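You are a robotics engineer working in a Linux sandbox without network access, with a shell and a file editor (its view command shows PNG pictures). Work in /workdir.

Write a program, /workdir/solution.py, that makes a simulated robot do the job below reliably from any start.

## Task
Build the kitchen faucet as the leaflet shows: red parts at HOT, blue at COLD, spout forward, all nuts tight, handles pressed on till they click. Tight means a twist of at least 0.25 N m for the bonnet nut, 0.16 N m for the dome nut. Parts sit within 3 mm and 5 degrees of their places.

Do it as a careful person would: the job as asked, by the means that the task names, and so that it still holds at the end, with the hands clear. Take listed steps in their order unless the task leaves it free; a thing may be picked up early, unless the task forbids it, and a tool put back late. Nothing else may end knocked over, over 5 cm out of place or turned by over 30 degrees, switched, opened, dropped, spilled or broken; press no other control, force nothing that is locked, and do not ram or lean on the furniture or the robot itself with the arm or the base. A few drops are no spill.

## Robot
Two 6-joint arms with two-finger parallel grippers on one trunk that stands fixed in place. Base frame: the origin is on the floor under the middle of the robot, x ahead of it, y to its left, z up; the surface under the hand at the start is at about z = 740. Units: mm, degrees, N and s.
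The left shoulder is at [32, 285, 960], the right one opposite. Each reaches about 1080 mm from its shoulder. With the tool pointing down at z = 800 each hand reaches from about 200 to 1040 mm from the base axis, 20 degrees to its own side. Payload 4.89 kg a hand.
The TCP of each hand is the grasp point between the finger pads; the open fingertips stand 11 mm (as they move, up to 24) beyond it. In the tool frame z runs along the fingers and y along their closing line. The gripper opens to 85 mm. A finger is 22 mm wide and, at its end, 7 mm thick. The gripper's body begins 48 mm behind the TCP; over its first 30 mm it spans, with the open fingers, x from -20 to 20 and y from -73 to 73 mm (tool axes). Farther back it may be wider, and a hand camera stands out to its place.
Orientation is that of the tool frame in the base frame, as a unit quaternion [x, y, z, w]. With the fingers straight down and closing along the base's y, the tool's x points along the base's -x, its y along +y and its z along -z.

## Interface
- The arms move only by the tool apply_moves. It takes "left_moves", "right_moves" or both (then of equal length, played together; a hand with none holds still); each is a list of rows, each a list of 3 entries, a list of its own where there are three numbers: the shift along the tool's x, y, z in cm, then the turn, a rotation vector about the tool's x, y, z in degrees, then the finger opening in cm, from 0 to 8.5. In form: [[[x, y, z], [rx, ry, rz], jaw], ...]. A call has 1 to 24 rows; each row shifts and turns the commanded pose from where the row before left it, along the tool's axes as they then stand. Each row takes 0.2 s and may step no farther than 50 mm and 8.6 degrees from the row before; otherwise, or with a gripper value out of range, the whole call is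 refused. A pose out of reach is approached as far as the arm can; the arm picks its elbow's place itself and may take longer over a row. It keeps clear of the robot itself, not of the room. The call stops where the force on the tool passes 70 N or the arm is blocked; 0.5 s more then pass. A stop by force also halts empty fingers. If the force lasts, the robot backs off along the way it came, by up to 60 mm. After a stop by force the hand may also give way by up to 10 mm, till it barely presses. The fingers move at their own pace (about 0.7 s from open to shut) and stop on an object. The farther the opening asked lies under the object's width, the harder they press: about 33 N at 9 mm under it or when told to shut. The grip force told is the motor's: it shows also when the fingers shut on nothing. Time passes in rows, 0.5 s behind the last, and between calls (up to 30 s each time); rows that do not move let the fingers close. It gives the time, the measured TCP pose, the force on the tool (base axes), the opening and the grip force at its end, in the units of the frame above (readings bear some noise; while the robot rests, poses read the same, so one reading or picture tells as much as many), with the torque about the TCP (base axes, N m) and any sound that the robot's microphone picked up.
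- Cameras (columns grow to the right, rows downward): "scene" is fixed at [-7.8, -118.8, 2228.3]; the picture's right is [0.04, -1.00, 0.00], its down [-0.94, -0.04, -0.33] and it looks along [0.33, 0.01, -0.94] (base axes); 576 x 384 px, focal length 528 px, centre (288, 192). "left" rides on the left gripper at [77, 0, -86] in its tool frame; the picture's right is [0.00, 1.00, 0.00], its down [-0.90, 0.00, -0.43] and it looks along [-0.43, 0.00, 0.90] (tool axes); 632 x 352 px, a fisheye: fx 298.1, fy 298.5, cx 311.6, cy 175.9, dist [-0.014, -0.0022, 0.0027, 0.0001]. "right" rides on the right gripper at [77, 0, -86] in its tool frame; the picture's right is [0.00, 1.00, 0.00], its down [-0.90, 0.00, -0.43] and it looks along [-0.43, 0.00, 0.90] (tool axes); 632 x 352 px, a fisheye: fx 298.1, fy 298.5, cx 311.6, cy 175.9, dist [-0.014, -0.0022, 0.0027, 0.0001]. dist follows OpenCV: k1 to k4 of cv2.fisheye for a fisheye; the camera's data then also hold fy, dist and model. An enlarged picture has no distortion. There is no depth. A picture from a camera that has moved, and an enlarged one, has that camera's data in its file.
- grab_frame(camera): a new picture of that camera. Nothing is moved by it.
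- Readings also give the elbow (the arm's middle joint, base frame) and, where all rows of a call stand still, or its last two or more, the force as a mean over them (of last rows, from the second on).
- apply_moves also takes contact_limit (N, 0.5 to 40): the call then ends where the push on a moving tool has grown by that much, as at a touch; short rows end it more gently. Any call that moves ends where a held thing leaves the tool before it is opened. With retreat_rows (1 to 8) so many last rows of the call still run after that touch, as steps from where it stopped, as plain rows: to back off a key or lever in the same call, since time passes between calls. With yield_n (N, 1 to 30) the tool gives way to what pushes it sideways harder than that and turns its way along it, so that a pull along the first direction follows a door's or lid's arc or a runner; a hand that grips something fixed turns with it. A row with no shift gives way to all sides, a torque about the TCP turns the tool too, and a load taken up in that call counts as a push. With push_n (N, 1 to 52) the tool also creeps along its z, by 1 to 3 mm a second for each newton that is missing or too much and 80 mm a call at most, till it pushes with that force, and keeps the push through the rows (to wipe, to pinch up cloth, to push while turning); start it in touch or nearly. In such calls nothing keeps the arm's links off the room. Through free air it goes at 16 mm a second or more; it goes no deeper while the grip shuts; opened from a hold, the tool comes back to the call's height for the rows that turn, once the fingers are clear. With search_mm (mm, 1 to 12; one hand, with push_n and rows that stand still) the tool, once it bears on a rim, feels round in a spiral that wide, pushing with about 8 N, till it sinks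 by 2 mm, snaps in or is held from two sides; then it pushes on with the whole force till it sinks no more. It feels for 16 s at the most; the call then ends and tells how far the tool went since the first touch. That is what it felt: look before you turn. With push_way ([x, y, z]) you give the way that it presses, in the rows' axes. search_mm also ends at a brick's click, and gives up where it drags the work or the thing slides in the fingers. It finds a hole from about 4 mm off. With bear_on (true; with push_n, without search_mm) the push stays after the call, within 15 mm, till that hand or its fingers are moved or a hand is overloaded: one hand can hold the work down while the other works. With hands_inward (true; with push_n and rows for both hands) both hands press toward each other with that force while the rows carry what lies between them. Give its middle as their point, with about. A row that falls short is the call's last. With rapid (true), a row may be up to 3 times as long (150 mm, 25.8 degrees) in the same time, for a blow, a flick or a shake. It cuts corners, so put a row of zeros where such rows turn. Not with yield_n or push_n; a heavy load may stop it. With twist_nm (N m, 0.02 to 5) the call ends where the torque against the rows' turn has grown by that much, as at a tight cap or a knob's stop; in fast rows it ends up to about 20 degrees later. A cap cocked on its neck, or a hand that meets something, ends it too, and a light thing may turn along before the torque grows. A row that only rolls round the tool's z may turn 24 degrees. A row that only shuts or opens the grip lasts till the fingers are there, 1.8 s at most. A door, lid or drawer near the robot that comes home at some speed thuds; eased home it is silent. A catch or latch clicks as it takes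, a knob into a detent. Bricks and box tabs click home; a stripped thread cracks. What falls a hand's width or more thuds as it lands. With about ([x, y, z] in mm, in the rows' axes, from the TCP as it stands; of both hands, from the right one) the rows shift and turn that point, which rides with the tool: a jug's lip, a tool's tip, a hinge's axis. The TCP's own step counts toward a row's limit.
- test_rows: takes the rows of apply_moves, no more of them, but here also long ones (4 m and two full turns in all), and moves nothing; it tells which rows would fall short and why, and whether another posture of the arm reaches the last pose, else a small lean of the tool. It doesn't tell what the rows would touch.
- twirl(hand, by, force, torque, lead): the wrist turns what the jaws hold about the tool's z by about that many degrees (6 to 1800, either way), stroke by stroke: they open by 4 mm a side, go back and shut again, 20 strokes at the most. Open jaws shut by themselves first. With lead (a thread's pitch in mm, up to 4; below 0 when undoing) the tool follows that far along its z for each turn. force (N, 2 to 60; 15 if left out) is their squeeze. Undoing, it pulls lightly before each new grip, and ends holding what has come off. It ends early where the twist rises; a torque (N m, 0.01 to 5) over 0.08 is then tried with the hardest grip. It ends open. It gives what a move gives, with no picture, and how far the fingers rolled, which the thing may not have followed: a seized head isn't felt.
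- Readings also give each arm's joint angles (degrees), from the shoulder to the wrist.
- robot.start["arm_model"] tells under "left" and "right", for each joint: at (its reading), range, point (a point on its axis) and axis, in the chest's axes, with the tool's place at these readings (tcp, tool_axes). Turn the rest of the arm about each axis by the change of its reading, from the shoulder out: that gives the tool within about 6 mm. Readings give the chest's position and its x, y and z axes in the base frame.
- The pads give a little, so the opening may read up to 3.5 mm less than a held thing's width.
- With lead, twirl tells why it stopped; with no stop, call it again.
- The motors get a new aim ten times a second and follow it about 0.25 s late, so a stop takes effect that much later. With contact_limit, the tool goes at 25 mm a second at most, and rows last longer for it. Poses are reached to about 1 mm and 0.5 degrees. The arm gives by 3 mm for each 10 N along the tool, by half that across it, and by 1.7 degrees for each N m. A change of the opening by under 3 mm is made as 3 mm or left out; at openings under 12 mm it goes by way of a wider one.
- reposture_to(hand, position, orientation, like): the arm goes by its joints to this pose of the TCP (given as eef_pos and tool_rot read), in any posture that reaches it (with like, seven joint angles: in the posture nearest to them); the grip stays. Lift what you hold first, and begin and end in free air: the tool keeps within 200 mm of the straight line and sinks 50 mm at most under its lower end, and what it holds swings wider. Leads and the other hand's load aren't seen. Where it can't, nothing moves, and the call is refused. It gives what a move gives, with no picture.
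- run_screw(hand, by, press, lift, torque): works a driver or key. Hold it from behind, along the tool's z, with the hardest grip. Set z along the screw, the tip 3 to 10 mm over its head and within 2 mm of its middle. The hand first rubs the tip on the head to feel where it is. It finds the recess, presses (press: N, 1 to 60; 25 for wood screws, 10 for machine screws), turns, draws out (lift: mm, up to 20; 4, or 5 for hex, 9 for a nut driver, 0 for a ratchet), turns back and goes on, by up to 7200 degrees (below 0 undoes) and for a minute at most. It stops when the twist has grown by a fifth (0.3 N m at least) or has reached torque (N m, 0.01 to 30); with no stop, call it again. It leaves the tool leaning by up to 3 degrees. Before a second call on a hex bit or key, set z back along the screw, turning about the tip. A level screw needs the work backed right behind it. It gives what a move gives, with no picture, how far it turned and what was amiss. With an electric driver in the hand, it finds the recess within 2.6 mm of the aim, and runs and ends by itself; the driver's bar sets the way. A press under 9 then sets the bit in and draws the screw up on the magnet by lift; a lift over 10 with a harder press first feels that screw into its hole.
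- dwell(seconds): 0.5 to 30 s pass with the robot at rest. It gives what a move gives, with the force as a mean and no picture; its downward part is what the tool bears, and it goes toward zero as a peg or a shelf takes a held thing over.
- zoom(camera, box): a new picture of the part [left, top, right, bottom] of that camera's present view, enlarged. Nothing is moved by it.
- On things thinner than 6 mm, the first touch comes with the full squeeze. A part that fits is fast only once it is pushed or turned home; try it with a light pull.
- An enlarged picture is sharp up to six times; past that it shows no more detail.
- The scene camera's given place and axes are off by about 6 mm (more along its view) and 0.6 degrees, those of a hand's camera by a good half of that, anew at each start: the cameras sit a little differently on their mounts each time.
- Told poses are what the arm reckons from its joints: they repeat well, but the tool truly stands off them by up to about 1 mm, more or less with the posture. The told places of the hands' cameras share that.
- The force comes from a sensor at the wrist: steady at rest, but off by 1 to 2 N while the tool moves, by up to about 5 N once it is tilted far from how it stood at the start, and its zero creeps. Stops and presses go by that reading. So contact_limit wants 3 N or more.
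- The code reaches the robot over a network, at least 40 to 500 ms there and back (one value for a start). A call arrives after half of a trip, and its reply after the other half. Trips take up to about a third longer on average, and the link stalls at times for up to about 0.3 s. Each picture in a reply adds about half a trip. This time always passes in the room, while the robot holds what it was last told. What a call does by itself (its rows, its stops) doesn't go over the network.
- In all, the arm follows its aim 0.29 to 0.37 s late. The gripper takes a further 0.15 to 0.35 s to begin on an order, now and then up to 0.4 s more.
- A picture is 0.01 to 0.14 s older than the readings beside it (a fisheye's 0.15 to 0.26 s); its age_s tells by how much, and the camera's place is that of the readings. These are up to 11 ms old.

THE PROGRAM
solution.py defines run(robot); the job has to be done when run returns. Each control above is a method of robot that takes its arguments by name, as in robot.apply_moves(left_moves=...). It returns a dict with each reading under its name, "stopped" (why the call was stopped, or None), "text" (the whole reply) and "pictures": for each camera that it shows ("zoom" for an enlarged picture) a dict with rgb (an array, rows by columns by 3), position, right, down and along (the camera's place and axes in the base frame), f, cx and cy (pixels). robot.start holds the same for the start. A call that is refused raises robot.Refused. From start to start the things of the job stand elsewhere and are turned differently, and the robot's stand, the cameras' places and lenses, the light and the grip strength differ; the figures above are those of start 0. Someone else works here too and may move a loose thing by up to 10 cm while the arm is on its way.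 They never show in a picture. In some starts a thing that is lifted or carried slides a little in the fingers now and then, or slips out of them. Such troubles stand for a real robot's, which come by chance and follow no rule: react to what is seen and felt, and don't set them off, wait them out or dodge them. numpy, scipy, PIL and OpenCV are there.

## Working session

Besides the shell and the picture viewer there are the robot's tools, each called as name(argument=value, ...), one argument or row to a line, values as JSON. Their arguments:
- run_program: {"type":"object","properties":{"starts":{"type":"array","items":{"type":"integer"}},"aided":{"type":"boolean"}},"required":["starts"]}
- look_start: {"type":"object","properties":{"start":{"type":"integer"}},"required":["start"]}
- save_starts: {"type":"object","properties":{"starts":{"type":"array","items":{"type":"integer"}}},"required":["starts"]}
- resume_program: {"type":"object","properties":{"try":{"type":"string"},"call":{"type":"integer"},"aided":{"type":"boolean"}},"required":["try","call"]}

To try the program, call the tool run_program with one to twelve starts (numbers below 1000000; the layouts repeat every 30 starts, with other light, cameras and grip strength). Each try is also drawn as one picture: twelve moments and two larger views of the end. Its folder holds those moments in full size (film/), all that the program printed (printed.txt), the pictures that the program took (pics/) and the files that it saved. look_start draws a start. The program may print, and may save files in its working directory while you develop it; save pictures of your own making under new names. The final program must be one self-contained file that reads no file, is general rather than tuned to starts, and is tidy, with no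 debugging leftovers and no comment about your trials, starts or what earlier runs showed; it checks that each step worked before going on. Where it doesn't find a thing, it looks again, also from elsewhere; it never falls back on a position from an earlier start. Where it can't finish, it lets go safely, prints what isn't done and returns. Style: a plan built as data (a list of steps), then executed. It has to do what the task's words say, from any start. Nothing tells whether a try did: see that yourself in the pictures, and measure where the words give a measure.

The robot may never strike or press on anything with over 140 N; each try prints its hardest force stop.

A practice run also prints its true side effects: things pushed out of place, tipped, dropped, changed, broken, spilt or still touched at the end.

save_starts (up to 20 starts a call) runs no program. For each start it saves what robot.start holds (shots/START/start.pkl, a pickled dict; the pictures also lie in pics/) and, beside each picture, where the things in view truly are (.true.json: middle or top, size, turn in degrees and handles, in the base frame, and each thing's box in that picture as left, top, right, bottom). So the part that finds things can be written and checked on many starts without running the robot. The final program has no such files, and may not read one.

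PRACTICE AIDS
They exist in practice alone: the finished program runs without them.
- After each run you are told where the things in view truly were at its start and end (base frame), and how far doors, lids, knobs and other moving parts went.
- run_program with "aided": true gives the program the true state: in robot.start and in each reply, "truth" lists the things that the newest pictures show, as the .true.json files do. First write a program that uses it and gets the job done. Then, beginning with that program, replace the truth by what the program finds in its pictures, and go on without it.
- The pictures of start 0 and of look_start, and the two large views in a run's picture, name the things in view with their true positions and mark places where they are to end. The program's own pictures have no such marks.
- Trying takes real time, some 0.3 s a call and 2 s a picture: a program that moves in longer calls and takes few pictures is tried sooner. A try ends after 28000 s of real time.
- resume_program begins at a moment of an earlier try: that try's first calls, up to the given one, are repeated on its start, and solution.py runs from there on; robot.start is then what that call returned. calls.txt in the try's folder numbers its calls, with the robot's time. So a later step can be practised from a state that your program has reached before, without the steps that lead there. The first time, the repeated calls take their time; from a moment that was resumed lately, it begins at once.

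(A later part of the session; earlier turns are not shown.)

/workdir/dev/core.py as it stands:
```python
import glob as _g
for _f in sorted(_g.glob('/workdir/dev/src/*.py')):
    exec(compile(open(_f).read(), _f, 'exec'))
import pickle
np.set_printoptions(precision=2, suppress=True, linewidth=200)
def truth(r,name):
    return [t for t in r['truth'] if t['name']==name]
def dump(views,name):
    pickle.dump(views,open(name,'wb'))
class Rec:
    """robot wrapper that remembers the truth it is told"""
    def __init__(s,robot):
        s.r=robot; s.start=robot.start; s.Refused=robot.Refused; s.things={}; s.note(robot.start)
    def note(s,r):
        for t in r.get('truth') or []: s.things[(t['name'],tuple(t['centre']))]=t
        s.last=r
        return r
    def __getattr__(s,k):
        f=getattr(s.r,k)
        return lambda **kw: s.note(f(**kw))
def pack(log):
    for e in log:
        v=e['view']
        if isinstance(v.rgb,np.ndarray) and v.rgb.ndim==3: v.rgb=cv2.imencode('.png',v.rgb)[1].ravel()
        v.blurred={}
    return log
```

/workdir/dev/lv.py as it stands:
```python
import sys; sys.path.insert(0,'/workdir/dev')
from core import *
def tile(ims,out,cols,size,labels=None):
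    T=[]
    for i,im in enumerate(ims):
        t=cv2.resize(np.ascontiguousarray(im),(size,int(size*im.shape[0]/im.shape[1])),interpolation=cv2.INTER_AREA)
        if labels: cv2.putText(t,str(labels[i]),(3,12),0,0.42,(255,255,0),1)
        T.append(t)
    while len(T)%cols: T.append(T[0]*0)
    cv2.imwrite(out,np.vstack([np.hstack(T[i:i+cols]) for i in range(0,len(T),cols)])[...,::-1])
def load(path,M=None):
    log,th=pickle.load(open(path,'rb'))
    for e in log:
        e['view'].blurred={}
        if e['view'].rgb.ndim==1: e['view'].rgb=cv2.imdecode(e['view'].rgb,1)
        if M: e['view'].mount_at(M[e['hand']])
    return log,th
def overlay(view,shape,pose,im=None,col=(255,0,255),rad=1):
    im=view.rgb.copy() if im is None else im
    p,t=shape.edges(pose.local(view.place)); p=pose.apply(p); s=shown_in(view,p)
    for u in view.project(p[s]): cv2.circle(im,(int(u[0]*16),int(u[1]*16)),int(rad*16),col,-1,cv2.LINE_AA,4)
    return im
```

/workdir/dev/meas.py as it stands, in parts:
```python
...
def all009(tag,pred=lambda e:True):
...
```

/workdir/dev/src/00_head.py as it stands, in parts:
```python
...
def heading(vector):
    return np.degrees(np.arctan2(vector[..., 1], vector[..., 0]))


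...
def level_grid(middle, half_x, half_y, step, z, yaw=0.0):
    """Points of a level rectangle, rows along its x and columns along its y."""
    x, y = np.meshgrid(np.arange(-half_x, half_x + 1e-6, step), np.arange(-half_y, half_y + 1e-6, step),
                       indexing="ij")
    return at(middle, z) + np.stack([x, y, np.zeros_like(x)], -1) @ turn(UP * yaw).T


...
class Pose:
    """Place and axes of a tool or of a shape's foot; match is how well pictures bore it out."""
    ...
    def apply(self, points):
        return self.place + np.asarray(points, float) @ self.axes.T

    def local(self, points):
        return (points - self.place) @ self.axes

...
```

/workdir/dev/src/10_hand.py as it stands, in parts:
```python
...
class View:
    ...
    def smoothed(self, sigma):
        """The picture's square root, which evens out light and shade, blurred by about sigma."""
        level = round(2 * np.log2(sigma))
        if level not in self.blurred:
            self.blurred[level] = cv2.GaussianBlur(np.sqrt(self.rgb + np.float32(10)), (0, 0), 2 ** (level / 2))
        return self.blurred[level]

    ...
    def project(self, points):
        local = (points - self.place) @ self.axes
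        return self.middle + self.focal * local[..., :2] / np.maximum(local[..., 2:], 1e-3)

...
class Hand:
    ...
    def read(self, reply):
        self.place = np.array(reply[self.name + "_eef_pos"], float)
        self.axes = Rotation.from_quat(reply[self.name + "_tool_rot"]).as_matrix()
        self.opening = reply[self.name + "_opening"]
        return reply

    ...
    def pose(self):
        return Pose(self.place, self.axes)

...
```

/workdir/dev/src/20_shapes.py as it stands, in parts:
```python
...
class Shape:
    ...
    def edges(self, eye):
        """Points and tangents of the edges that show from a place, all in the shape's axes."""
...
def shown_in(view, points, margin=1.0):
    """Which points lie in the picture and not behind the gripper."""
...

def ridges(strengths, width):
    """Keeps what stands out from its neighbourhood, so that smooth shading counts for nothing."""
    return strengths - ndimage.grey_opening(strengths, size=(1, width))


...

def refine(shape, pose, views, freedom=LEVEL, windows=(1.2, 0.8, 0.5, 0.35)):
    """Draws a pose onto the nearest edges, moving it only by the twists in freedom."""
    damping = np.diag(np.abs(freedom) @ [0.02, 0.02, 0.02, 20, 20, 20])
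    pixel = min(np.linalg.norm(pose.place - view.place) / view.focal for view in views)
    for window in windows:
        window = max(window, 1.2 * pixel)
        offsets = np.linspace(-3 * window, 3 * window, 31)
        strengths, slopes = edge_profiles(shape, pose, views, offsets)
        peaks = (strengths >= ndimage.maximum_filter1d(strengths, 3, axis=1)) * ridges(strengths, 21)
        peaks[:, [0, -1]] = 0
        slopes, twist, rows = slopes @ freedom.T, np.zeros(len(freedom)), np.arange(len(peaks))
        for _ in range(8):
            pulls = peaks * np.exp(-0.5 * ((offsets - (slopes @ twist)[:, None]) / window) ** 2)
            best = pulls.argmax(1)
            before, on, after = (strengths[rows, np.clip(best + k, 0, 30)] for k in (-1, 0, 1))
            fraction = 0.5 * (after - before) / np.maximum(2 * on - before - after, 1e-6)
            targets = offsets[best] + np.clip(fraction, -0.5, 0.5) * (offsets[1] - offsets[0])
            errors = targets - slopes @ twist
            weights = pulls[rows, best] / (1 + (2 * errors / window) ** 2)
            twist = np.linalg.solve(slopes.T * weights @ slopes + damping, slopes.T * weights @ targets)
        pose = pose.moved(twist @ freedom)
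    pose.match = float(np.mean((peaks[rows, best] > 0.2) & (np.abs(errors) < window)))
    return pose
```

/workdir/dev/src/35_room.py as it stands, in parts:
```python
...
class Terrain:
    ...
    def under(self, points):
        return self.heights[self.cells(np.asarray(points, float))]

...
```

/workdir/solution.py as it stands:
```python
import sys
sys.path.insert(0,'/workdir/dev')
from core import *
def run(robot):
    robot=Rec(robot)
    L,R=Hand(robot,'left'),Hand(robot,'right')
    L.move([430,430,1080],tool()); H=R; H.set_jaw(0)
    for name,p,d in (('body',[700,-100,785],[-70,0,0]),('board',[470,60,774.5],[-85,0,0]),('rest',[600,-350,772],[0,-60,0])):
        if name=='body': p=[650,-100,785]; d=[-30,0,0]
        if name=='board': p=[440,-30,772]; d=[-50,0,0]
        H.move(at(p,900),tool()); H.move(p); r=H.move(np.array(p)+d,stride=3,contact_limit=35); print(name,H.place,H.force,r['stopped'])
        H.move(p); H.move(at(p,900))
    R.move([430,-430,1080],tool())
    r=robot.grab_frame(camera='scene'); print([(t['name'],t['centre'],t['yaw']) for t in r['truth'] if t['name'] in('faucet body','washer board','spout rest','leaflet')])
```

View /workdir/start0/pics/000_scene.png

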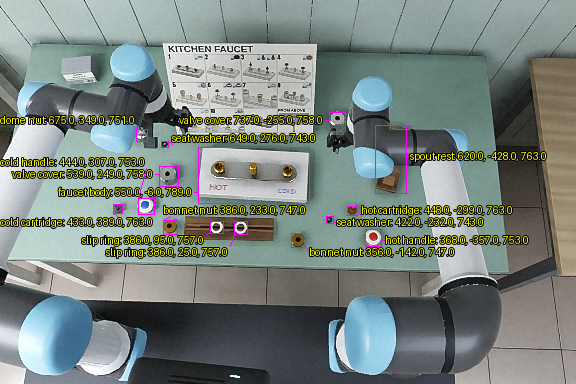

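```bash
cd /workdir; cat runs/012_start0/solution.py; echo ------; cat runs/012_start0/printed.txt | cut -c1-220 | head -80
```

```text
import sys, os, re, time
sys.path.insert(0,'/workdir/dev')
from core import *
def brief(r): return ' | '.join(l for l in r['text'].split('\n') if not re.match(r'(left|right|chest|time_s|stopped)',l))[:300]
def run(robot):
    t0=time.time()
    now=robot.start
    robot=Rec(robot)
    robot.start=pickle.load(open('/workdir/shots/0/start.pkl','rb'))
    L,R=Hand(robot,'left'),Hand(robot,'right')
    _,(things,M,S)=pickle.load(open('/workdir/runs/010_start0/log.pkl','rb'))
    for H in (L,R): H.read(now); H.mount=M[H.name]
    log=[]
    def keep(tag,H,v,**kw): log.append(dict(tag=tag,hand=H.name,view=v,**kw)); return v
    def park(H): H.move(at(H.place,max(H.place[2],930))); H.move([430,H.side*430,1080],tool())
    def find(name,side=None):
        ts=[t for t in things if t['name']==name]
        return sorted(ts,key=lambda t:-t['centre'][1])[0 if side!=-1 else -1]
    def rep(H,what): print(f'   {what}: t={H.reply["time_s"]:.0f} pos',H.place,'F',H.force,'T',np.array(H.reply[H.name+'_ft_torque']),'open',H.opening,H.reply[H.name+'_grasp_force'],str(H.reply['stopped'])[:60],brief(H.reply))
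    def pick(H,t,shape,width,tipz,jaw,z0=740,yaw=0):
        X=at(t['centre'],z0); H.jaw=width+16
        H.move(at(X,920),tool(yaw)); H.move(X+[0,0,shape.height+55]); v=keep('part',H,H.look(X+[0,0,shape.height/2],38))
        p=refine(shape,slide(shape,Pose(X),[v],4),[v]); print(t['name'],p.place,round(p.match,2))
        H.move(at(p.place,z0+tipz+tip_length(width))); H.set_jaw(jaw); rep(H,'gripped')
        off=(p.place-H.place)@H.axes
        H.move(at(H.place,920),stride=20)
        v=keep('held',H,H.look(H.place+H.axes@off+[0,0,shape.height/2],38))
        g=Pose(H.place+H.axes@off); q=refine(shape,g,[v],LEVEL); f=refine(shape,q,[v],FREE)
        print('   held',q.place-g.place,round(q.match,2),f.place-g.place,round(f.tilt,1),round(f.match,2))
        return (q.place-v.tool_place)@v.tool_axes
    def bring(H,i,off,z,yaw=0):
        A=tool(yaw); goal=at(S[H.name,i],z)-A@off
        H.move(at(goal,920),A,stride=30); H.move(goal,A,stride=20)
        v=keep('over',H,H.look(at(S[H.name,i],z),35)); print('   err',v.tool_place-goal,H.place-goal)
    def down(H,dz,limit=4):
        H.move(H.place-[0,0,dz],stride=3,contact_limit=limit); rep(H,'down')
    def leave(H,i,width,z):
        H.set_jaw(width+10); H.move(H.place+[0,0,60],stride=20); keep('done',H,H.look(at(S[H.name,i],z),35))
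        r=robot.last; print('   truth',[(t['name'],t['centre'],t['tilt'],t['yaw']) for t in r['truth'] if gap(t['centre'],S[H.name,i])<90 and 'body' not in t['name']])
        H.move(at(H.place,930))
    try:
        H=L
        off=pick(H,find('slip ring',1),RING,36,0.3,31,z0=755,yaw=90); bring(H,1,off,841,0); down(H,52); down(H,6); leave(H,1,36,800); park(H)
        H=R
        A=turn(UP*-91.7)@turn([0,16.9,0]); p=Pose(np.array([668.1,-422.4,759.1]),A)
        H.jaw=30; H.move(at(p.place,920),tool(-91.7))
        G=A@DOWNWARD
        H.move(p.apply([40,0,110]),G); v=keep('part',H,H.look(p.apply([40,0,20]),80)); q=refine(SPOUT,p,[v],FREE); print('spout',q.place,q.tilt,q.match)
        def weigh():
            F=[];T=[]
            for k in range(1):
                r=H.read(robot.dwell(seconds=2)); F.append(r[H.name+'_mean force']); T.append(r[H.name+'_ft_torque'])
            print('   weigh',np.mean(F,0),np.mean(T,0)@H.axes)
        U=60; w=15+(U-45)*0.522
        H.move(p.apply([U,0,w-8+tip_length(16)+40]),G); weigh()
        H.move(p.apply([U,0,w-8+tip_length(16)]),G,stride=5,contact_limit=8); rep(H,'at tube'); H.set_jaw(0); rep(H,'gripped')
        rel=Pose((p.place-H.place)@H.axes,H.axes.T@p.axes)
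        H.move(H.place+[0,0,40],stride=10); weigh()
        H.move(at(H.place,930),stride=15); H.move(H.place,tool(-91.7))
        def held():
            g=Pose(H.place+H.axes@rel.place,H.axes@rel.axes); v=keep('held',H,H.look(g.apply([20,0,20]),50)); f=refine(SPOUT,g,[v],FREE,(3,2,1.2,0.8,0.5)); print('held',f.place-g.place,f.tilt,f.axis,f.match)
            return Pose((f.place-v.tool_place)@v.tool_axes,v.tool_axes.T@f.axes)
        rel=held()
        H.move([480,-250,930],tool(-150),stride=25)
        print(robot.test_rows(right_moves=H.rows([(np.array([490,-6,930.]),tool(-179))],0))['text'])
        H.move([490,-6,930],tool(-179.5),stride=25); rel=held()
        B=turn(UP*-179.5); T=B@rel.axes.T
        goal=at(S[H.name,1],842)-T@rel.place
        H.move(goal+[0,0,10],T,stride=10); H.move(goal,T); rel=held(); print(H.place+H.axes@rel.place,S[H.name,1])
        down(H,50,3); rel=held(); print(H.place+H.axes@rel.place)
        leave(H,1,16,820); park(H)
        H=L
        off=pick(H,find('slip ring',-1),RING,36,0.3,31,z0=755,yaw=90); bring(H,1,off,841,0); down(H,22); leave(H,1,36,820)
        off=pick(H,find('dome nut'),DOME,36,4,31); bring(H,1,off,841,0); down(H,22)
        for k in range(3):
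            H.read(robot.twirl(hand=H.name,by=1800,force=20,torque=0.24,lead=1.5)); rep(H,'twirl')
            print('   truth',[(t['name'],t['centre'],t['tilt'],t['yaw']) for t in robot.grab_frame(camera='left')['truth'] if gap(t['centre'],S[H.name,1])<90 and 'body' not in t['name']])
            if H.reply['stopped']: break
        leave(H,1,36,830); park(H)
    finally:
        dump((pack(log),(things,{'left':L.mount,'right':R.mount},S)),'log.pkl'); print('real',time.time()-t0)
------
slip ring [386.24  95.61 755.  ] 0.87
   gripped: t=612 pos [386.1  95.2 778.9] F [0.1 0.5 0.5] T [-0.04  0.01 -0.01] open 36.1 18.7 None 
   held [0.03 0.21 0.  ] 0.82 [ 0.05  0.59 -0.4 ] 1.1 0.89
   err [ 0.01  1.14 -0.17] [ 0.39  0.35 -0.4 ]
   down: t=626 pos [549.7  -6.  813.7] F [-0.1  0.2  1.2] T [-0.01 -0.06  0.  ] open 36.1 19.3 stopped in row 18 (left hand): the force on the tool changed 
   down: t=627 pos [549.6  -6.  813.6] F [-0.4  0.2  1.1] T [ 0.   -0.05  0.  ] open 36.1 19.0 stopped in row 2 (left hand): the force on the tool changed  
   truth [('slip ring', [549.0, -6.0, 792.0], 0, 180.0)]
spout [ 667.82 -422.34  758.41] 16.69233015746914 0.4777777777777778
   weigh [ 1.19  1.22 -0.59] [ 0.15 -0.13 -0.02]
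   at tube: t=650 pos [ 666.5 -490.3  778.7] F [ 1.   1.2 -0.3] T [-0.18  0.15  0.07] open 30.4 0.1 None 
   gripped: t=652 pos [ 666.5 -490.4  778.9] F [ 1.4  1.1 -0.1] T [-0.17  0.18  0.07] open 17.9 33.0 None 
   weigh [ 1.38  1.13 -2.98] [ 0.24 -0.13 -0.02]
held [ 0.26 -0.29 -1.1 ] 1.8936263620427345 [-0.03  0.02  1.  ] 0.8855421686746988
right hand would fall short: row 3, 4, 5, 6 (row 3: joint 6 at its end (1 is at the shoulder); short by 36.0 mm and 5.0 degrees; another posture of the arm reaches the last pose)
held [-0.29 -0.02 -0.28] 1.6926018968818604 [0.   0.03 1.  ] 0.8902439024390244
held [-0.09 -0.   -0.31] 0.3821518598298249 [0.   0.01 1.  ] 0.8048780487804879
[550.76  -6.87 841.11] [550.51  -6.43 790.  ]
   down: t=683 pos [492.   -5.8 864. ] F [-0.6  0.4 -2.6] T [-0.05 -0.13 -0.01] open 17.9 32.5 stopped in row 8 (right hand): the force on the tool changed 
held [ 0.58 -0.53  0.26] 1.4045255931193728 [-0.01  0.02  1.  ] 0.8493975903614458
[551.47  -6.92 824.45]
   truth [('slip ring', [549.0, -6.0, 792.0], 0, 180.0), ('swing spout', [467.0, -6.0, 842.0], 10, -90.0)]
slip ring [382.03  27.95 755.  ] 0.44
   gripped: t=706 pos [382.4  27.7 779. ] F [-0.4  0.2  0.6] T [ 0.   -0.08  0.  ] open 36.1 18.7 None 
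   held [ 0.53 -2.48  0.  ] 0.85 [ 0.56 -2.04 -0.66] 1.0 0.87
   err [0.61 0.71 3.93] [ 0.5  -0.09  3.86]
   down: t=717 pos [553.6  -6.  865.2] F [-0.6  0.3 -0.3] T [-0.02 -0.11 -0.01] open 36.1 18.7 stopped in row 3 (left hand): the force on the tool changed  
   truth [('slip ring', [549.0, -6.0, 792.0], 0, 180.0), ('swing spout', [468.0, -6.0, 840.0], 6, -90.0), ('slip ring', [550.0, -6.0, 842.0], 6, -179.0)]
dome nut [676.   350.28 740.  ] 0.91
   gripped: t=730 pos [675.9 350.4 767. ] F [0.  0.4 0.3] T [-0.03 -0.01  0.  ] open 36.1 19.5 None 
   held [0.   0.92 0.  ] 0.94 [ 0.3   0.91 -0.47] 0.2 0.94
   err [0.29 0.1  1.84] [ 0.42 -0.22  1.63]
   down: t=742 pos [550.2  -6.6 860.3] F [ 0.2 -0.4 -0.7] T [ 0.   -0.08 -0.01] open 35.7 18.4 stopped in row 5 (left hand): the force on the tool changed  
   twirl: t=818 pos [549.3  -7.4 856.7] F [0.  0.7 0. ] T [-0.06 -0.03  0.01] open 53.2 0.0 the twist at the wrist rose to the torque asked for fingers rolled: 1027.0 | strokes: 8
   truth [('slip ring', [550.0, -6.0, 792.0], 1, 176.0), ('swing spout', [471.0, 1.0, 830.0], 2, -96.0), ('slip ring', [550.0, -7.0, 827.0], 0, 175.0), ('dome nut', [550.0, -6.0, 840.0], 0, -76.0)]
   truth [('slip ring', [550.0, -6.0, 792.0], 1, 176.0), ('swing spout', [471.0, 1.0, 830.0], 2, -96.0), ('slip ring', [550.0, -7.0, 827.0], 0, 175.0), ('dome nut', [550.0, -6.0, 840.0], 0, -76.0)]
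real 362.1133291721344
```

```bash
cd /workdir; cat runs/009_start3/solution.py; python3 -c "
import pickle,json
s=pickle.load(open('shots/0/start.pkl','rb'))
print(s.keys()); print(json.dumps(s['arm_model']['left'])[:1500])"; ls shots
```

```text
import sys, os, re, time
sys.path.insert(0,'/workdir/dev')
from core import *
def run(robot):
    t0=time.time()
    robot=Rec(robot)
    L,R=Hand(robot,'left'),Hand(robot,'right')
    log=[]
    def keep(tag,H,v,**kw): log.append(dict(tag=tag,hand=H.name,view=v,**kw)); return v
    for H in (L,R): H.move([430,H.side*430,1080],tool())
    for H in (L,R):
        for x,y in ((400,430),(660,420),(540,140),(380,140)):
            H.move([x,H.side*y,1080],tool())
            keep('survey',H,H.look(np.array([x-20.,H.side*y,TABLE]),330))
        H.move([430,H.side*430,1080],tool())
    b=truth(robot.start,'faucet body')[0]; c=np.array(b['centre']); by=b['yaw']+90; Rb=turn(UP*by)
    W={'HOT':c+Rb@[-51,99,-13],'COLD':c+Rb@[-51,-99,-13]}
    P=[c+Rb@[0,100,25],c+Rb@[0,0,49],c+Rb@[0,-100,25]]
    M={}
    things=list(robot.things.values())
    for H in (L,R):
        s=H.side; near,far=('HOT','COLD') if s>0 else ('COLD','HOT')
        mid=(W['HOT']+W['COLD'])/2; S=[]
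        for (p,yaw,ws) in ((at(mid,1000),-90*s,W),(at(mid,1000),90*s,W),(at(W[far],870),90*s,(far,)),(at(W[far],845),0,(far,)),(at(W[near],880),-90*s,(near,)),(at(W[near],845),0,(near,)),(at(W[near],880),90*s,(near,))):
            H.move(p,tool(yaw))
            for w in ws:
                v=keep('cal',H,H.look(W[w],48),word=w,X=W[w]); px=letters(v,w,W[w],by)
                if px is not None: S.append((v,w,px))
        H.mount,pl,r=solve_mount(S); M[H.name]=H.mount; print(H.name,len(S),H.mount,round(r,3),pl['HOT'].mean(0),pl['COLD'].mean(0))
        H.move(at(H.place,880),tool())
        for i in ((0,1,2) if s>0 else (2,1,0)):
            for dx,dz,lean in ((0,55,0),(70,70,0)) if i!=1 else ((0,45,0),):
                H.move(P[i]+[dx,0,dz],tool(0,lean)); keep('post',H,H.look(P[i]-[0,0,5],25),i=i,X=P[i])
        H.move(at(H.place,900))
        for t in sorted(things,key=lambda t:s*t['centre'][1]):
            X=np.array(t['centre'])
            if (X[1]>0)!=(s>0) or t['name'] in('faucet body','leaflet','spout rest','washer board'): continue
            if t['name']=='swing spout':
                for d,yaw,lean in (([70,0,220],0,0),([0,60,170],-90,0),([0,-60,170],90,0)):
                    p=X+d; out=p[:2]-H.base[:2]; p[:2]=H.base[:2]+unit(out)*max(290,np.linalg.norm(out))
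                    H.move(p,tool(yaw,lean)); keep('spout',H,H.look(X,125),thing=t)
                continue
            if t['name'] in('bonnet nut','hot handle','slip ring','cold cartridge') and s>0 and len(log)%2: continue
            p=at(X,t['foot_top_z'][1]+70); out=p[:2]-H.base[:2]; n=np.linalg.norm(out)
            if n<285: p[:2]=H.base[:2]+out/n*285
            H.move(at(p,900),tool()); H.move(p); keep('part',H,H.look(X,38),thing=t)
            if t['name']=='seat washer' and t['centre'][2]>744:
                H.move(p+[0,0,10],tool(80*s)); keep('part',H,H.look(X,38),thing=t)
            H.move(at(p,900),tool())
        H.move(at(H.place,1000),tool())
        H.move([430,H.side*430,1080],tool())
    dump((pack(log),(things,M)),'log.pkl'); print('real',time.time()-t0)
dict_keys(['stopped', 'text', 'time_s', 'left_eef_pos', 'left_tool_rot', 'left_wrist_force', 'left_ft_torque', 'left_opening', 'left_grasp_force', 'left_joint angles', 'left_elbow', 'right_eef_pos', 'right_tool_rot', 'right_wrist_force', 'right_ft_torque', 'right_opening', 'right_grasp_force', 'right_joint angles', 'right_elbow', 'chest position', 'chest axes', 'pictures', 'arm_model'])
{"at": [11.74, 2.19, 0.0, 92.79, 95.03, 89.95, 11.78], "range": [[-170.0, 170.0], [-95.0, 112.0], [0.0, 0.0], [2.0, 164.0], [-66.0, 273.0], [-170.0, 170.0], [-175.0, 175.0]], "point": [[60.0, 420.0, 0.0], [31.9, 284.9, 0.0], [31.9, 284.9, 0.0], [74.5, 409.8, 424.7], [456.8, 330.4, 390.7], [431.0, 206.0, 390.7], [529.0, 185.6, 290.8]], "axis": [[0.0, 0.0, -1.0], [0.2035, 0.9791, 0.0], [0.0, 0.0, 0.0], [0.2035, 0.9791, 0.0], [-0.2035, -0.9791, 0.0], [0.9791, -0.2035, 0.001], [-0.0008, 0.0011, 1.0]], "slides": [false, false, false, false, false, false, false], "tcp": [529.1, 185.4, 148.7], "tool_axes": [[-1.0, -0.0006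, -0.0008], [-0.0006, 1.0, -0.0011], [0.0008, -0.0011, -1.0]]}
0
1
10
11
12
13
14
15
16
17
18
19
2
3
4
5
6
7
8
9
```

```bash
cd /workdir; cat runs/010_start0/solution.py | sed -n 1,200p | cut -c1-260; ls runs/010_start0/film shots/9/ shots/9/pics
```

```text
import sys, os, re, time
sys.path.insert(0,'/workdir/dev')
from core import *
def brief(r): return ' | '.join(l for l in r['text'].split('\n') if not re.match(r'(left_|right_|chest|time_s)',l))[:400]
def run(robot):
    t0=time.time()
    robot=Rec(robot)
    L,R=Hand(robot,'left'),Hand(robot,'right')
    log=[]
    def keep(tag,H,v,**kw): log.append(dict(tag=tag,hand=H.name,view=v,**kw)); return v
    def park(H): H.move(at(H.place,max(H.place[2],930))); H.move([430,H.side*430,1080],tool())
    for H in (L,R): park(H)
    robot.grab_frame(camera='scene')
    things=list(robot.things.values())
    b=truth(robot.start,'faucet body')[0]; c=np.array(b['centre']); by=b['yaw']+90; Rb=turn(UP*by)
    W={'HOT':c+Rb@[-51,99,-13],'COLD':c+Rb@[-51,-99,-13]}
    P=[at(c+Rb@[0,y,0],790) for y in (100,0,-100)]
    S={}
    for H in (L,R):
        s=H.side; near,far=('HOT','COLD') if s>0 else ('COLD','HOT')
        mid=(W['HOT']+W['COLD'])/2; Sg=[]
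        for (p,yaw,ws) in ((at(mid,1000)+[0,45*s,0],-90*s,W),(at(mid,1000)-[0,45*s,0],90*s,W),(at(W[far],870),90*s,(far,)),(at(W[far],845),0,(far,)),(at(W[near],880),-90*s,(near,)),(at(W[near],845),0,(near,)),(at(W[near],880),90*s,(near,))):
            H.move(p,tool(yaw))
            for w in ws:
                v=H.look(W[w],48); px=letters(v,w,W[w],by)
                if px is not None: Sg.append((v,w,px))
        H.mount,pl,r=solve_mount(Sg); print(H.name,len(Sg),H.mount,round(r,3),pl['HOT'].mean(0),pl['COLD'].mean(0))
        H.move(at(H.place,880),tool())
        for i in (0,1,2):
            sh=POST if i==1 else VALVE
            H.move(P[i]+[0,0,sh.height+50],tool()); v=keep('post',H,H.look(P[i]+[0,0,sh.height-5],25))
            p=refine(sh,slide(sh,Pose(P[i]),[v],4),[v]); S[H.name,i]=p.place; print(H.name,i,p.place,round(p.match,2),p.place-(v.tool_place-H.place))
        park(H)
    def find(name,side=None):
        ts=[t for t in things if t['name']==name]
        return sorted(ts,key=lambda t:-t['centre'][1])[0 if side!=-1 else -1]
    def rep(H,what): print(f'   {what}: t={H.reply["time_s"]:.0f} pos',H.place,'F',H.force,'T',np.array(H.reply[H.name+'_ft_torque']),'open',H.opening,H.reply[H.name+'_grasp_force'],H.reply['stopped'],brief(H.reply))
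    def pick(H,t,shape,width,tipz,jaw,z0=740,yaw=0):
        X=at(t['centre'],z0); H.jaw=width+16
        H.move(at(X,900),tool(yaw)); H.move(X+[0,0,shape.height+55]); v=keep('part',H,H.look(X+[0,0,shape.height/2],38))
        p=refine(shape,slide(shape,Pose(X),[v],4),[v]); print(t['name'],p.place,round(p.match,2))
        H.move(at(p.place,z0+tipz+tip_length(width))); H.set_jaw(jaw); rep(H,'gripped')
        off=(p.place-H.place)@H.axes
        H.move(at(H.place,900),stride=20)
        v=keep('held',H,H.look(H.place+H.axes@off+[0,0,shape.height/2],38))
        g=Pose(H.place+H.axes@off); q=refine(shape,g,[v],LEVEL); f=refine(shape,q,[v],FREE)
        print('   held',q.place-g.place,round(q.match,2),f.place-g.place,round(f.tilt,1),round(f.match,2))
        return (q.place-v.tool_place)@v.tool_axes
    def bring(H,i,off,z,yaw=0):
        A=tool(yaw); goal=at(S[H.name,i],z)-A@off
        H.move(at(goal,910),A,stride=30); H.move(goal,A,stride=20)
        v=keep('over',H,H.look(at(S[H.name,i],z),35)); print('   err',v.tool_place-goal,H.place-goal)
    def down(H,dz,limit=4):
        H.move(H.place-[0,0,dz],stride=2,contact_limit=limit); rep(H,'down')
    def leave(H,i,width,z):
        H.set_jaw(width+10); H.move(H.place+[0,0,50],stride=20); keep('done',H,H.look(at(S[H.name,i],z),35))
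        r=robot.last; print('   truth',[(t['name'],t['centre'],t['tilt'],t['yaw']) for t in r['truth'] if gap(t['centre'],S[H.name,i])<90 and 'body' not in t['name']])
        H.move(at(H.place,920))
    try:
        for H,i in ((L,0),(R,2)):
            off=pick(H,find('seat washer',H.side),WASHER,20,3,15.5); bring(H,i,off,816); down(H,4.5); leave(H,i,20,805); park(H)
        for H,i,n in ((R,0,'hot'),(L,2,'cold')):
            off=pick(H,find(n+' cartridge'),CARTRIDGE,14,20,9); bring(H,i,off,817); down(H,19); leave(H,i,14,825); park(H)
        for H,i in ((L,0),(R,2)):
            off=pick(H,find('bonnet nut',H.side),BONNET,39,4,34); bring(H,i,off,848); down(H,45)
            for k in range(3):
                H.read(robot.twirl(hand=H.name,by=1800,force=20,torque=0.35,lead=1.5)); rep(H,'twirl')
                if 'tight' in H.reply['text'] or 'rose' in H.reply['text'] or 'twist' in H.reply['text']: break
            leave(H,i,39,820); park(H)
        for H,i in ((L,0),(R,2)):
            off=pick(H,find('valve cover',H.side),COVER,49.4,15,44); bring(H,i,off,848); down(H,45); down(H,15); leave(H,i,49.4,820); park(H)
        for H,i,n in ((R,0,'hot'),(L,2,'cold')):
            off=pick(H,find(n+' handle'),HANDLE,45,8,39); bring(H,i,off,848); down(H,20)
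            H.hold(10,push_n=20); rep(H,'push20'); H.hold(10,push_n=40); rep(H,'push40'); leave(H,i,45,845); park(H)
    finally:
        dump((pack(log),(things,{'left':L.mount,'right':R.mount},S)),'log.pkl'); print('real',time.time()-t0)
runs/010_start0/film:
00_0s.png
01_26s.png
02_48s.png
03_80s.png
04_100s.png
05_130s.png
06_154s.png
07_194s.png
08_230s.png
09_423s.png
10_503s.png
11_604s.png

shots/9/:
pics
start.pkl

shots/9/pics:
000_left.json
000_left.png
000_left.true.json
000_right.json
000_right.png
000_right.true.json
000_scene.json
000_scene.png
000_scene.true.json
```

View /workdir/runs/012_start0/film.png

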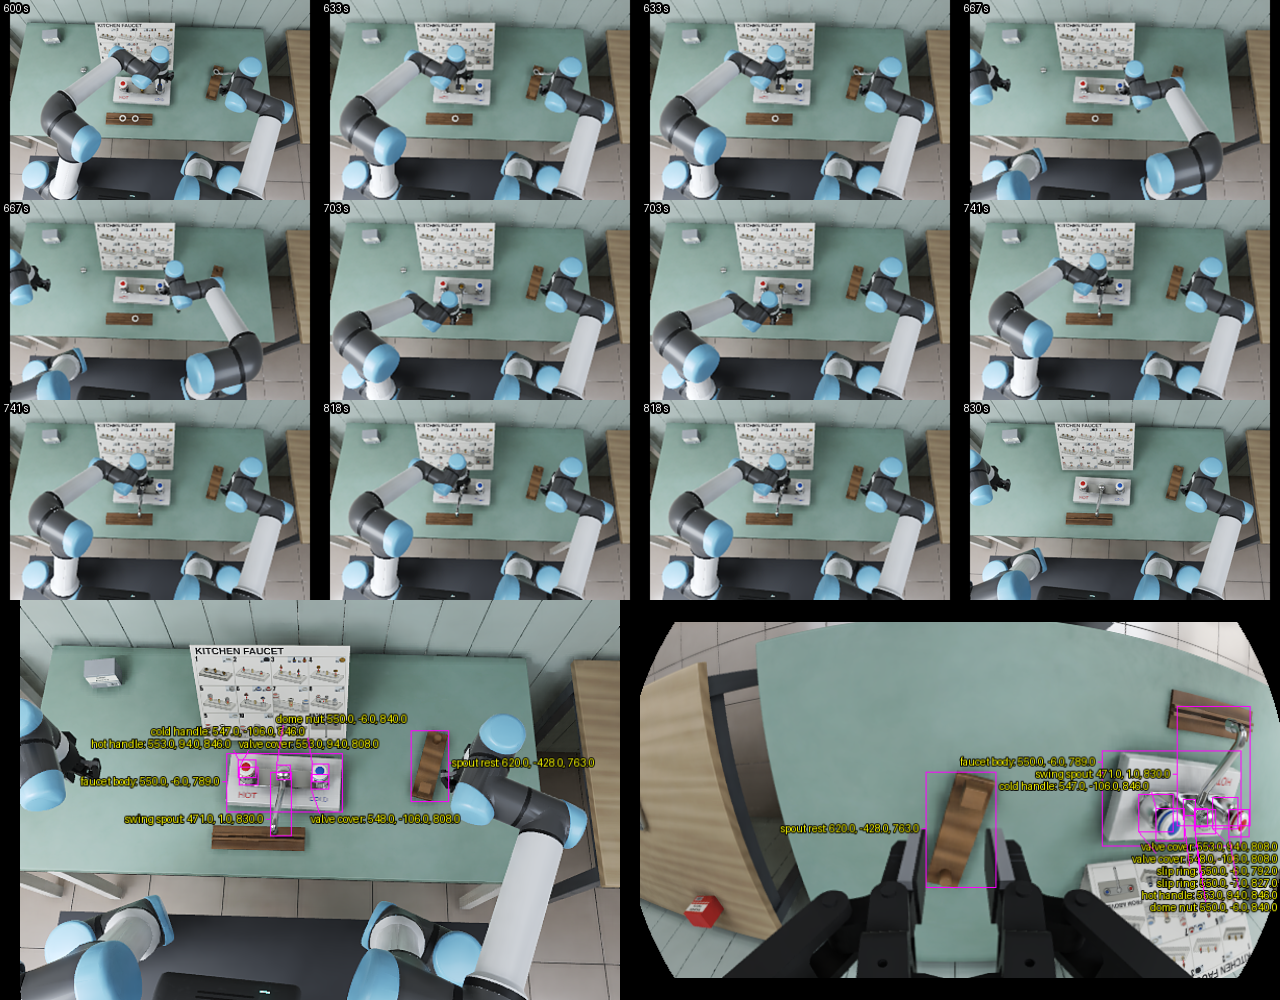

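```bash
cd /workdir; cat > t1.py <<'E'
import sys; sys.path.insert(0,'dev')
from lv import *
log,(things,M,S)=load('runs/010_start0/log.pkl')
ims=[e['view'].rgb for e in log if e['tag']=='post'][:3]+[e['view'].rgb for e in log if e['tag']=='done'][:9]
print([im.shape for im in ims])
tile(ims,'pics/a.png',6,250)
E
python3 t1.py
```

```text
[(632, 632, 3), (632, 632, 3), (632, 632, 3), (632, 632, 3), (632, 632, 3), (632, 632, 3), (632, 632, 3), (632, 632, 3), (632, 632, 3), (632, 632, 3), (632, 632, 3), (632, 632, 3)]
```

View /workdir/pics/a.png

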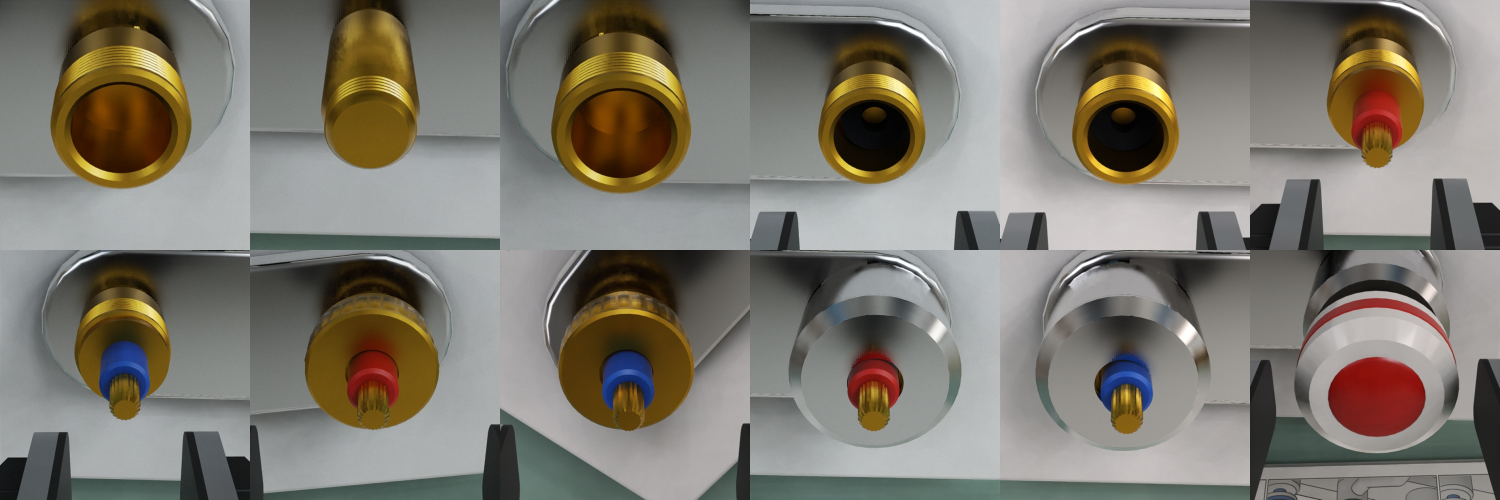

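```bash
cd /workdir; git add -A dev >/dev/null 2>&1; git commit -qm "perception and hand layers" 2>&1 | tail -1
python3 - <<'E'
import re
p='dev/src/20_shapes.py'; s=open(p).read()
a=s.index('def ridges('); b=s.index('def refine(')
s=s[:a]+'''@functools.lru_cache(8)
def edge_maps(view, shrink):
    """Edge strength in eight directions over a shrunk picture; smooth shading counts for nothing."""
    image = cv2.resize(view.smoothed(max(0.9, 0.8 * shrink)), None, fx=1 / shrink, fy=1 / shrink)
    down, right = np.gradient(image, axis=(0, 1))
    changes = np.array([np.linalg.norm(right * np.cos(angle) + down * np.sin(angle), axis=-1)
                        for angle in np.arange(8) * np.pi / 8])
    changes = np.maximum(changes - 0.5 * np.roll(changes, 4, 0), 0)
    strengths = changes / (changes + 0.1)
    return np.pad(strengths - ndimage.grey_opening(strengths, size=(1, 7, 7)), [(0, 0), (1, 1), (1, 1)])


def slide(shape, pose, views, reach, rise=0.0, ground=None):
    """The best shift of a pose: level within reach, up or down within rise, or along a ground."""
    step = max(0.4, (reach + rise) / 16) if reach < 25 else 1.6
    shifts = level_grid([0, 0], reach, reach, step, 0.0).reshape(-1, 3)
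    shifts = np.vstack([shifts + UP * z for z in np.linspace(-rise, rise, 2 * int(0.4 * rise / step) + 1)])
    if ground:
        shifts[:, 2] += ground.under(pose.place + shifts) - ground.under(pose.place)
    scores, count = np.zeros(len(shifts)), 0
    for view in views:
        points, tangents = shape.edges(pose.local(view.place))
        points, tangents = pose.apply(points), tangents @ pose.axes.T
        shown = np.flatnonzero(shown_in(view, points))
        shown = shown[::len(shown) // 150 + 1]
        points, tangents = points[shown], tangents[shown]
        shrink = max(1, round(step * view.focal / np.linalg.norm(pose.place - view.place)))
        maps = edge_maps(view, shrink)
        ways = np.round(heading(view.project(points + tangents) - view.project(points)) / 22.5 + 4).astype(int) % 8
        pixels = np.clip((view.project(points + shifts[:, None]) + 0.5) / shrink + 1, 0, np.array(maps.shape[:0:-1]) - 1)
        scores += maps[ways, pixels[..., 1].astype(int), pixels[..., 0].astype(int)].sum(1)
        count += len(points)
    return Pose(pose.place + shifts[scores.argmax()], pose.axes, float(scores.max()) / max(count, 1))


LEVEL = np.eye(6)[:2]
SHIFT = np.eye(6)[:3]
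FREE = np.eye(6)


'''+s[b:]
s=s.replace("""        peaks = (strengths >= ndimage.maximum_filter1d(strengths, 3, axis=1)) * ridges(strengths, 21)
""","""        peaks = strengths - ndimage.grey_opening(strengths, size=(1, 21))
        peaks *= strengths >= ndimage.maximum_filter1d(strengths, 3, axis=1)
""")
open(p,'w').write(s)
E
cat dev/meas.py | head -30
cat > t2.py <<'E'
import sys,time; sys.path.insert(0,'dev')
from meas import *
P={p.name:p for p in TURNED_PARTS}
rng=np.random.default_rng(0)
for e in all009('part'):
    t=e['thing']; 
    if t['name'] not in P or t['tilt']>5: continue
    sh=P[t['name']].shape; z=755 if t['centre'][2]-sh.height/2>750 else 740
    X=at(t['centre'],z); v=e['view']; out=[]
    t0=time.time()
    for reach in (5,10,24):
        g=Pose(X+at(rng.uniform(-.8,.8,2)*reach,0)); s=slide(sh,g,[v],reach); p=refine(sh,s,[v])
        out.append(f"{s.match:.2f} {p.match:.2f} d{gap(p.place,X):.1f}")
    print(t['name'][:12].ljust(12),' | '.join(out),f'{time.time()-t0:.2f}s')
E
python3 t2.py | sort | awk 'NR%2==0'
```

```text
bash: line 97: git: command not found
import sys; sys.path.insert(0,'/workdir/dev')
from lv import *
def circ_score(insts,r,z,shape=None,n=90):
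    tot=[];
    a=np.linspace(0,2*np.pi,n,endpoint=False)
    for pose,views in insts:
        for v in views:
            P=np.stack([r*np.cos(a),r*np.sin(a),np.full(n,z)],-1); T=np.stack([-np.sin(a),np.cos(a),0*a],-1)
            ok=np.ones(n,bool)
            if shape is not None:
                eye=pose.local(v.place)
                sight=P[:,None]+unit(eye-P)[:,None]*np.geomspace(1.2,70,20)[:,None]
                ok=~shape.contains(sight).any(1)
            P=pose.apply(P); T=T@pose.axes.T
            ok&=shown_in(v,P)
            ac=unit(np.cross(T,P-v.place)); im=v.smoothed(1.0); d=0.12
            c=sample(im,v.project(np.stack([P-ac*d,P+ac*d],1)))
            ch=np.linalg.norm(c[:,0]-c[:,1],axis=-1); tot.append((ch/(ch+0.4))[ok])
    t=np.concatenate(tot)
    return t.mean() if len(t) else 0
def fit_circle(insts,r0,z0,shape=None,dr=0.8,dz=1.5):
    best=max((circ_score(insts,r,z,shape),r,z) for r in np.arange(r0-dr,r0+dr+.01,0.1) for z in np.arange(z0-dz,z0+dz+.01,0.25))
    return np.round(best,2)
def all009(tag,pred=lambda e:True):
    out=[]
    for s in (3,5,6,7,9,11):
        M=pickle.load(open(f'/workdir/runs/009_start{s}/M.pkl','rb'))
        log,th=pickle.load(open(f'/workdir/runs/009_start{s}/log.pkl','rb'))
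        for e in log:
            if e['tag']==tag and pred(e):
bonnet nut   0.36 0.95 d0.9 | 0.36 0.95 d0.9 | 0.30 0.95 d0.9 0.14s
bonnet nut   0.38 0.91 d0.2 | 0.39 0.91 d0.2 | 0.31 0.41 d12.8 0.14s
bonnet nut   0.40 0.92 d0.8 | 0.38 0.92 d0.8 | 0.30 0.51 d13.1 0.16s
bonnet nut   0.41 0.90 d0.3 | 0.40 0.90 d0.3 | 0.30 0.90 d0.3 0.15s
cold cartrid 0.33 0.86 d0.7 | 0.34 0.86 d0.7 | 0.50 0.86 d0.7 0.15s
cold cartrid 0.40 0.88 d1.4 | 0.40 0.88 d1.4 | 0.52 0.88 d1.4 0.14s
cold handle  0.39 0.87 d0.7 | 0.42 0.87 d0.7 | 0.35 0.44 d13.1 0.18s
cold handle  0.43 0.85 d1.3 | 0.50 0.85 d1.3 | 0.34 0.85 d1.3 0.17s
cold handle  0.58 0.76 d0.4 | 0.62 0.76 d0.4 | 0.40 0.76 d0.4 0.16s
dome nut     0.49 0.90 d1.3 | 0.51 0.90 d1.3 | 0.48 0.37 d6.8 0.13s
dome nut     0.51 0.93 d0.5 | 0.50 0.94 d0.5 | 0.55 0.93 d0.5 0.13s
dome nut     0.57 0.99 d1.4 | 0.51 0.99 d1.4 | 0.51 0.48 d5.5 0.13s
hot cartridg 0.36 0.79 d0.6 | 0.36 0.79 d0.6 | 0.45 0.79 d0.6 0.15s
hot cartridg 0.37 0.81 d0.9 | 0.34 0.82 d0.9 | 0.39 0.82 d0.9 0.14s
hot cartridg 0.38 0.78 d0.9 | 0.35 0.78 d0.9 | 0.40 0.78 d0.9 0.15s
hot handle   0.38 0.84 d1.0 | 0.39 0.84 d1.0 | 0.31 0.44 d11.2 0.17s
hot handle   0.38 0.88 d1.1 | 0.43 0.88 d1.1 | 0.38 0.36 d15.9 0.16s
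hot handle   0.54 0.92 d0.8 | 0.62 0.92 d0.8 | 0.43 0.92 d0.8 0.16s
seat washer  0.43 0.98 d0.7 | 0.39 0.98 d0.7 | 0.34 0.98 d0.7 0.15s
seat washer  0.45 0.98 d0.6 | 0.39 0.98 d0.6 | 0.37 0.54 d6.8 0.15s
seat washer  0.46 0.99 d1.3 | 0.45 0.99 d1.3 | 0.43 0.99 d1.3 0.14s
seat washer  0.51 0.55 d2.0 | 0.54 0.54 d2.0 | 0.50 0.55 d2.0 0.13s
seat washer  0.61 0.93 d1.0 | 0.65 0.93 d1.0 | 0.66 0.93 d1.0 0.15s
slip ring    0.46 0.88 d0.8 | 0.64 0.88 d0.8 | 0.42 0.25 d28.0 0.14s
slip ring    0.48 0.86 d0.4 | 0.65 0.86 d0.4 | 0.38 0.32 d9.4 0.15s
slip ring    0.49 0.91 d1.3 | 0.67 0.91 d1.3 | 0.41 0.24 d12.6 0.14s
slip ring    0.50 0.92 d1.0 | 0.72 0.92 d1.0 | 0.46 0.92 d1.0 0.14s
slip ring    0.54 0.87 d1.0 | 0.71 0.88 d1.0 | 0.42 0.89 d1.0 0.15s
valve cover  0.58 0.92 d1.0 | 0.57 0.91 d1.0 | 0.55 0.92 d1.0 0.16s
valve cover  0.59 0.91 d1.0 | 0.60 0.91 d1.0 | 0.62 0.91 d1.0 0.15s
valve cover  0.61 0.91 d0.6 | 0.62 0.91 d0.6 | 0.58 0.91 d0.6 0.15s
valve cover  0.62 0.92 d0.9 | 0.65 0.92 d0.9 | 0.57 0.92 d0.9 0.15s
valve cover  0.63 0.94 d0.5 | 0.64 0.94 d0.5 | 0.57 0.93 d0.5 0.15s
valve cover  0.64 0.92 d0.4 | 0.67 0.92 d0.4 | 0.64 0.92 d0.4 0.15s
```

```bash
cd /workdir; cat runs/015_start13/solution.py; cat runs/011_start0/printed.txt | cut -c1-260 | head -30; grep -n "" runs/010_start0/printed.txt | cut -c1-240 | sed -n '9,30p'
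```

```text
import sys
sys.path.insert(0,'/workdir/dev')
from core import *
def run(robot):
    robot=Rec(robot)
    L,R=Hand(robot,'left'),Hand(robot,'right')
    log=[]
    for H in (L,R): H.move([430,H.side*430,1080],tool())
    for H in (L,R):
        for x,y in ((400,430),(660,420),(540,140),(380,140)):
            H.move([x,H.side*y,1080],tool())
            log.append(dict(tag='survey',hand=H.name,view=H.look(np.array([x-20.,H.side*y,TABLE]),330)))
        H.move([430,H.side*430,1080],tool())
    robot.grab_frame(camera='scene')
    dump((pack(log),(list(robot.things.values()),)),'log.pkl')
dict_keys(['stopped', 'text', 'time_s', 'left_eef_pos', 'left_tool_rot', 'left_wrist_force', 'left_mean force', 'left_ft_torque', 'left_opening', 'left_grasp_force', 'left_joint angles', 'left_elbow', 'right_eef_pos', 'right_tool_rot', 'right_wrist_force', 'ri
time_s: 603.4
left_eef_pos: [429.3, 428.6, 1082.3]
left_tool_rot: [0.001, 1.0, 0.003, -0.002]
left_wrist_force: [0.0, -0.2, -0.2]
left_mean force: [-0.6, 0.64, 0.11]
left_ft_torque: [0.06, -0.04, -0.02]
left_opening: 55.5
left_grasp_force: 0.0
left_joint angles: [-22.4, -20.0, 0.0, 115.1, 95.0, 90.4, -22.5]
left_elbow: [-72.1, 358.0, 1359.1]
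right_eef_pos: [429.5, -428.4, 1081.2]
right_tool_rot: [0.0, 1.0, -0.003, 0.002]
right_wrist_force: [-0.3, -0.2, -0.5]
right_mean force: [-0.35, -0.05, -0.77]
right_ft_torque: [0.05, -0.04, 0.0]
right_opening: 55.5
right_grasp_force: 0.1
right_joint angles: [-22.5, -20.2, 0.0, 115.5, 95.5, 90.2, -22.5]
right_elbow: [-73.1, -357.0, 1359.0]
left joints allow a turn about the tool's z of: [150.0, -190.0]
chest position: [-0.1, -0.0, 959.8]
chest axes: [[1.0, 0.0, 0.0], [0.0, 1.0, 0.0], [0.0, 0.0, 1.0]]
   down: t=610 pos [552.7  94.6 883.7] F [0.2 0.2 1.2] T [-0.02 -0.01  0.01] open 0.0 23.0 stopped in row 4 (left hand): the force on the tool changed  
   push10: t=612 pos [552.9  94.3 883.6] F [-1.9  0.8  9.6] T [0.05 0.04 0.  ] open 0.0 23.1 None 
   push15: t=613 pos [552.9  94.3 883.5] F [-2.4  1.1 14.1] T [ 0.04  0.14 -0.01] open 0.0 23.3 None 
   push20: t=615 pos [552.9  94.4 882.2] F [-5.3  2.8 19.7] T [-0.02  0.16 -0.01] open 0.0 23.1 None heard: snap
   push25: t=617 pos [552.9  94.4 882.2] F [-7.4  3.3 24.3] T [ 0.04  0.25 -0.01] open 0.0 23.2 None 
   push30: t=619 pos [552.9  94.4 882.1] F [-9.   4.  28.9] T [ 0.03  0.21 -0.01] open 0.0 22.7 None 
   push35: t=621 pos [552.9  94.4 882.1] F [-9.6  4.6 33.4] T [ 0.03  0.3  -0.01] open 0.0 22.7 None 
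9:seat washer [649.25 276.55 740.  ] 0.94
10:   gripped: t=108 pos [649.2 276.1 767.3] F [0.1 0.5 0.6] T [-0.07  0.02  0.  ] open 17.9 6.8 None left joints allow a turn about the tool's z of: [170.0, -170.0]
11:   held [0.11 0.69 0.  ] 0.76 [ 2.97  0.37 -4.08] 0.8 0.96
12:   err [ 0.18  1.48 -0.74] [ 0.2   0.66 -0.69]
13:   down: t=118 pos [553.   94.1 838.7] F [0.2 0.6 0.6] T [-0.1   0.06  0.01] open 17.9 7.6 None left joints allow a turn about the tool's z of: [190.0, -150.0]
14:   truth [('seat washer', [553.0, 94.0, 797.0], 0, 82.0)]
15:seat washer [ 422.86 -232.07  740.  ] 1.0
16:   gripped: t=135 pos [ 423.2 -231.7  768. ] F [ 0.1  0.  -0.1] T [0.   0.02 0.02] open 18.2 5.9 None right joints allow a turn about the tool's z of: [160.0, -180.0]
17:   held [0.27 0.5  0.  ] 0.74 [ 2.98  0.34 -3.99] 0.9 0.96
18:   err [-0.42 -0.4   0.49] [-0.04 -0.66  0.41]
19:   down: t=144 pos [ 547.2 -107.8  839.4] F [-0.2 -0.3 -0.2] T [0.04 0.   0.02] open 18.2 6.3 None right joints allow a turn about the tool's z of: [150.0, -190.0]
20:   truth [('seat washer', [547.0, -107.0, 797.0], 0, -56.0)]
21:hot cartridge [ 449.03 -298.84  740.  ] 0.8
22:   gripped: t=162 pos [ 449.6 -298.5  784.8] F [ 0.   0.2 -0.2] T [-0.05  0.02  0.03] open 14.1 19.5 None right joints allow a turn about the tool's z of: [170.0, -170.0]
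23:   held [-0.38  0.25  0.  ] 0.84 [-0.86  0.25  1.19] 0.5 0.88
24:   err [-0.95 -0.03  0.38] [-0.63 -0.18  0.18]
25:   down: t=174 pos [553.8  93.6 844.9] F [-0.1  0.1 -0.2] T [-0.02 -0.03  0.02] open 14.1 19.1 stopped in row 10 (right hand): the force on the tool changed by as much as was asked; the commanded pose now lies on the row's line, as far a
26:   truth [('seat washer', [553.0, 94.0, 797.0], 0, 82.0), ('hot cartridge', [552.0, 94.0, 823.0], 0, 36.0)]
27:cold cartridge [433.66 389.39 740.  ] 0.89
28:   gripped: t=192 pos [433.1 389.2 784.7] F [0.3 0.3 0.9] T [-0.03  0.04  0.  ] open 13.7 19.0 None left joints allow a turn about the tool's z of: [150.0, -190.0]
29:   held [-0.18  0.36  0.  ] 0.92 [-0.19  0.17  0.22] 0.5 0.92
30:   err [-0.22  0.76  0.35] [0.09 0.08 0.26]
```

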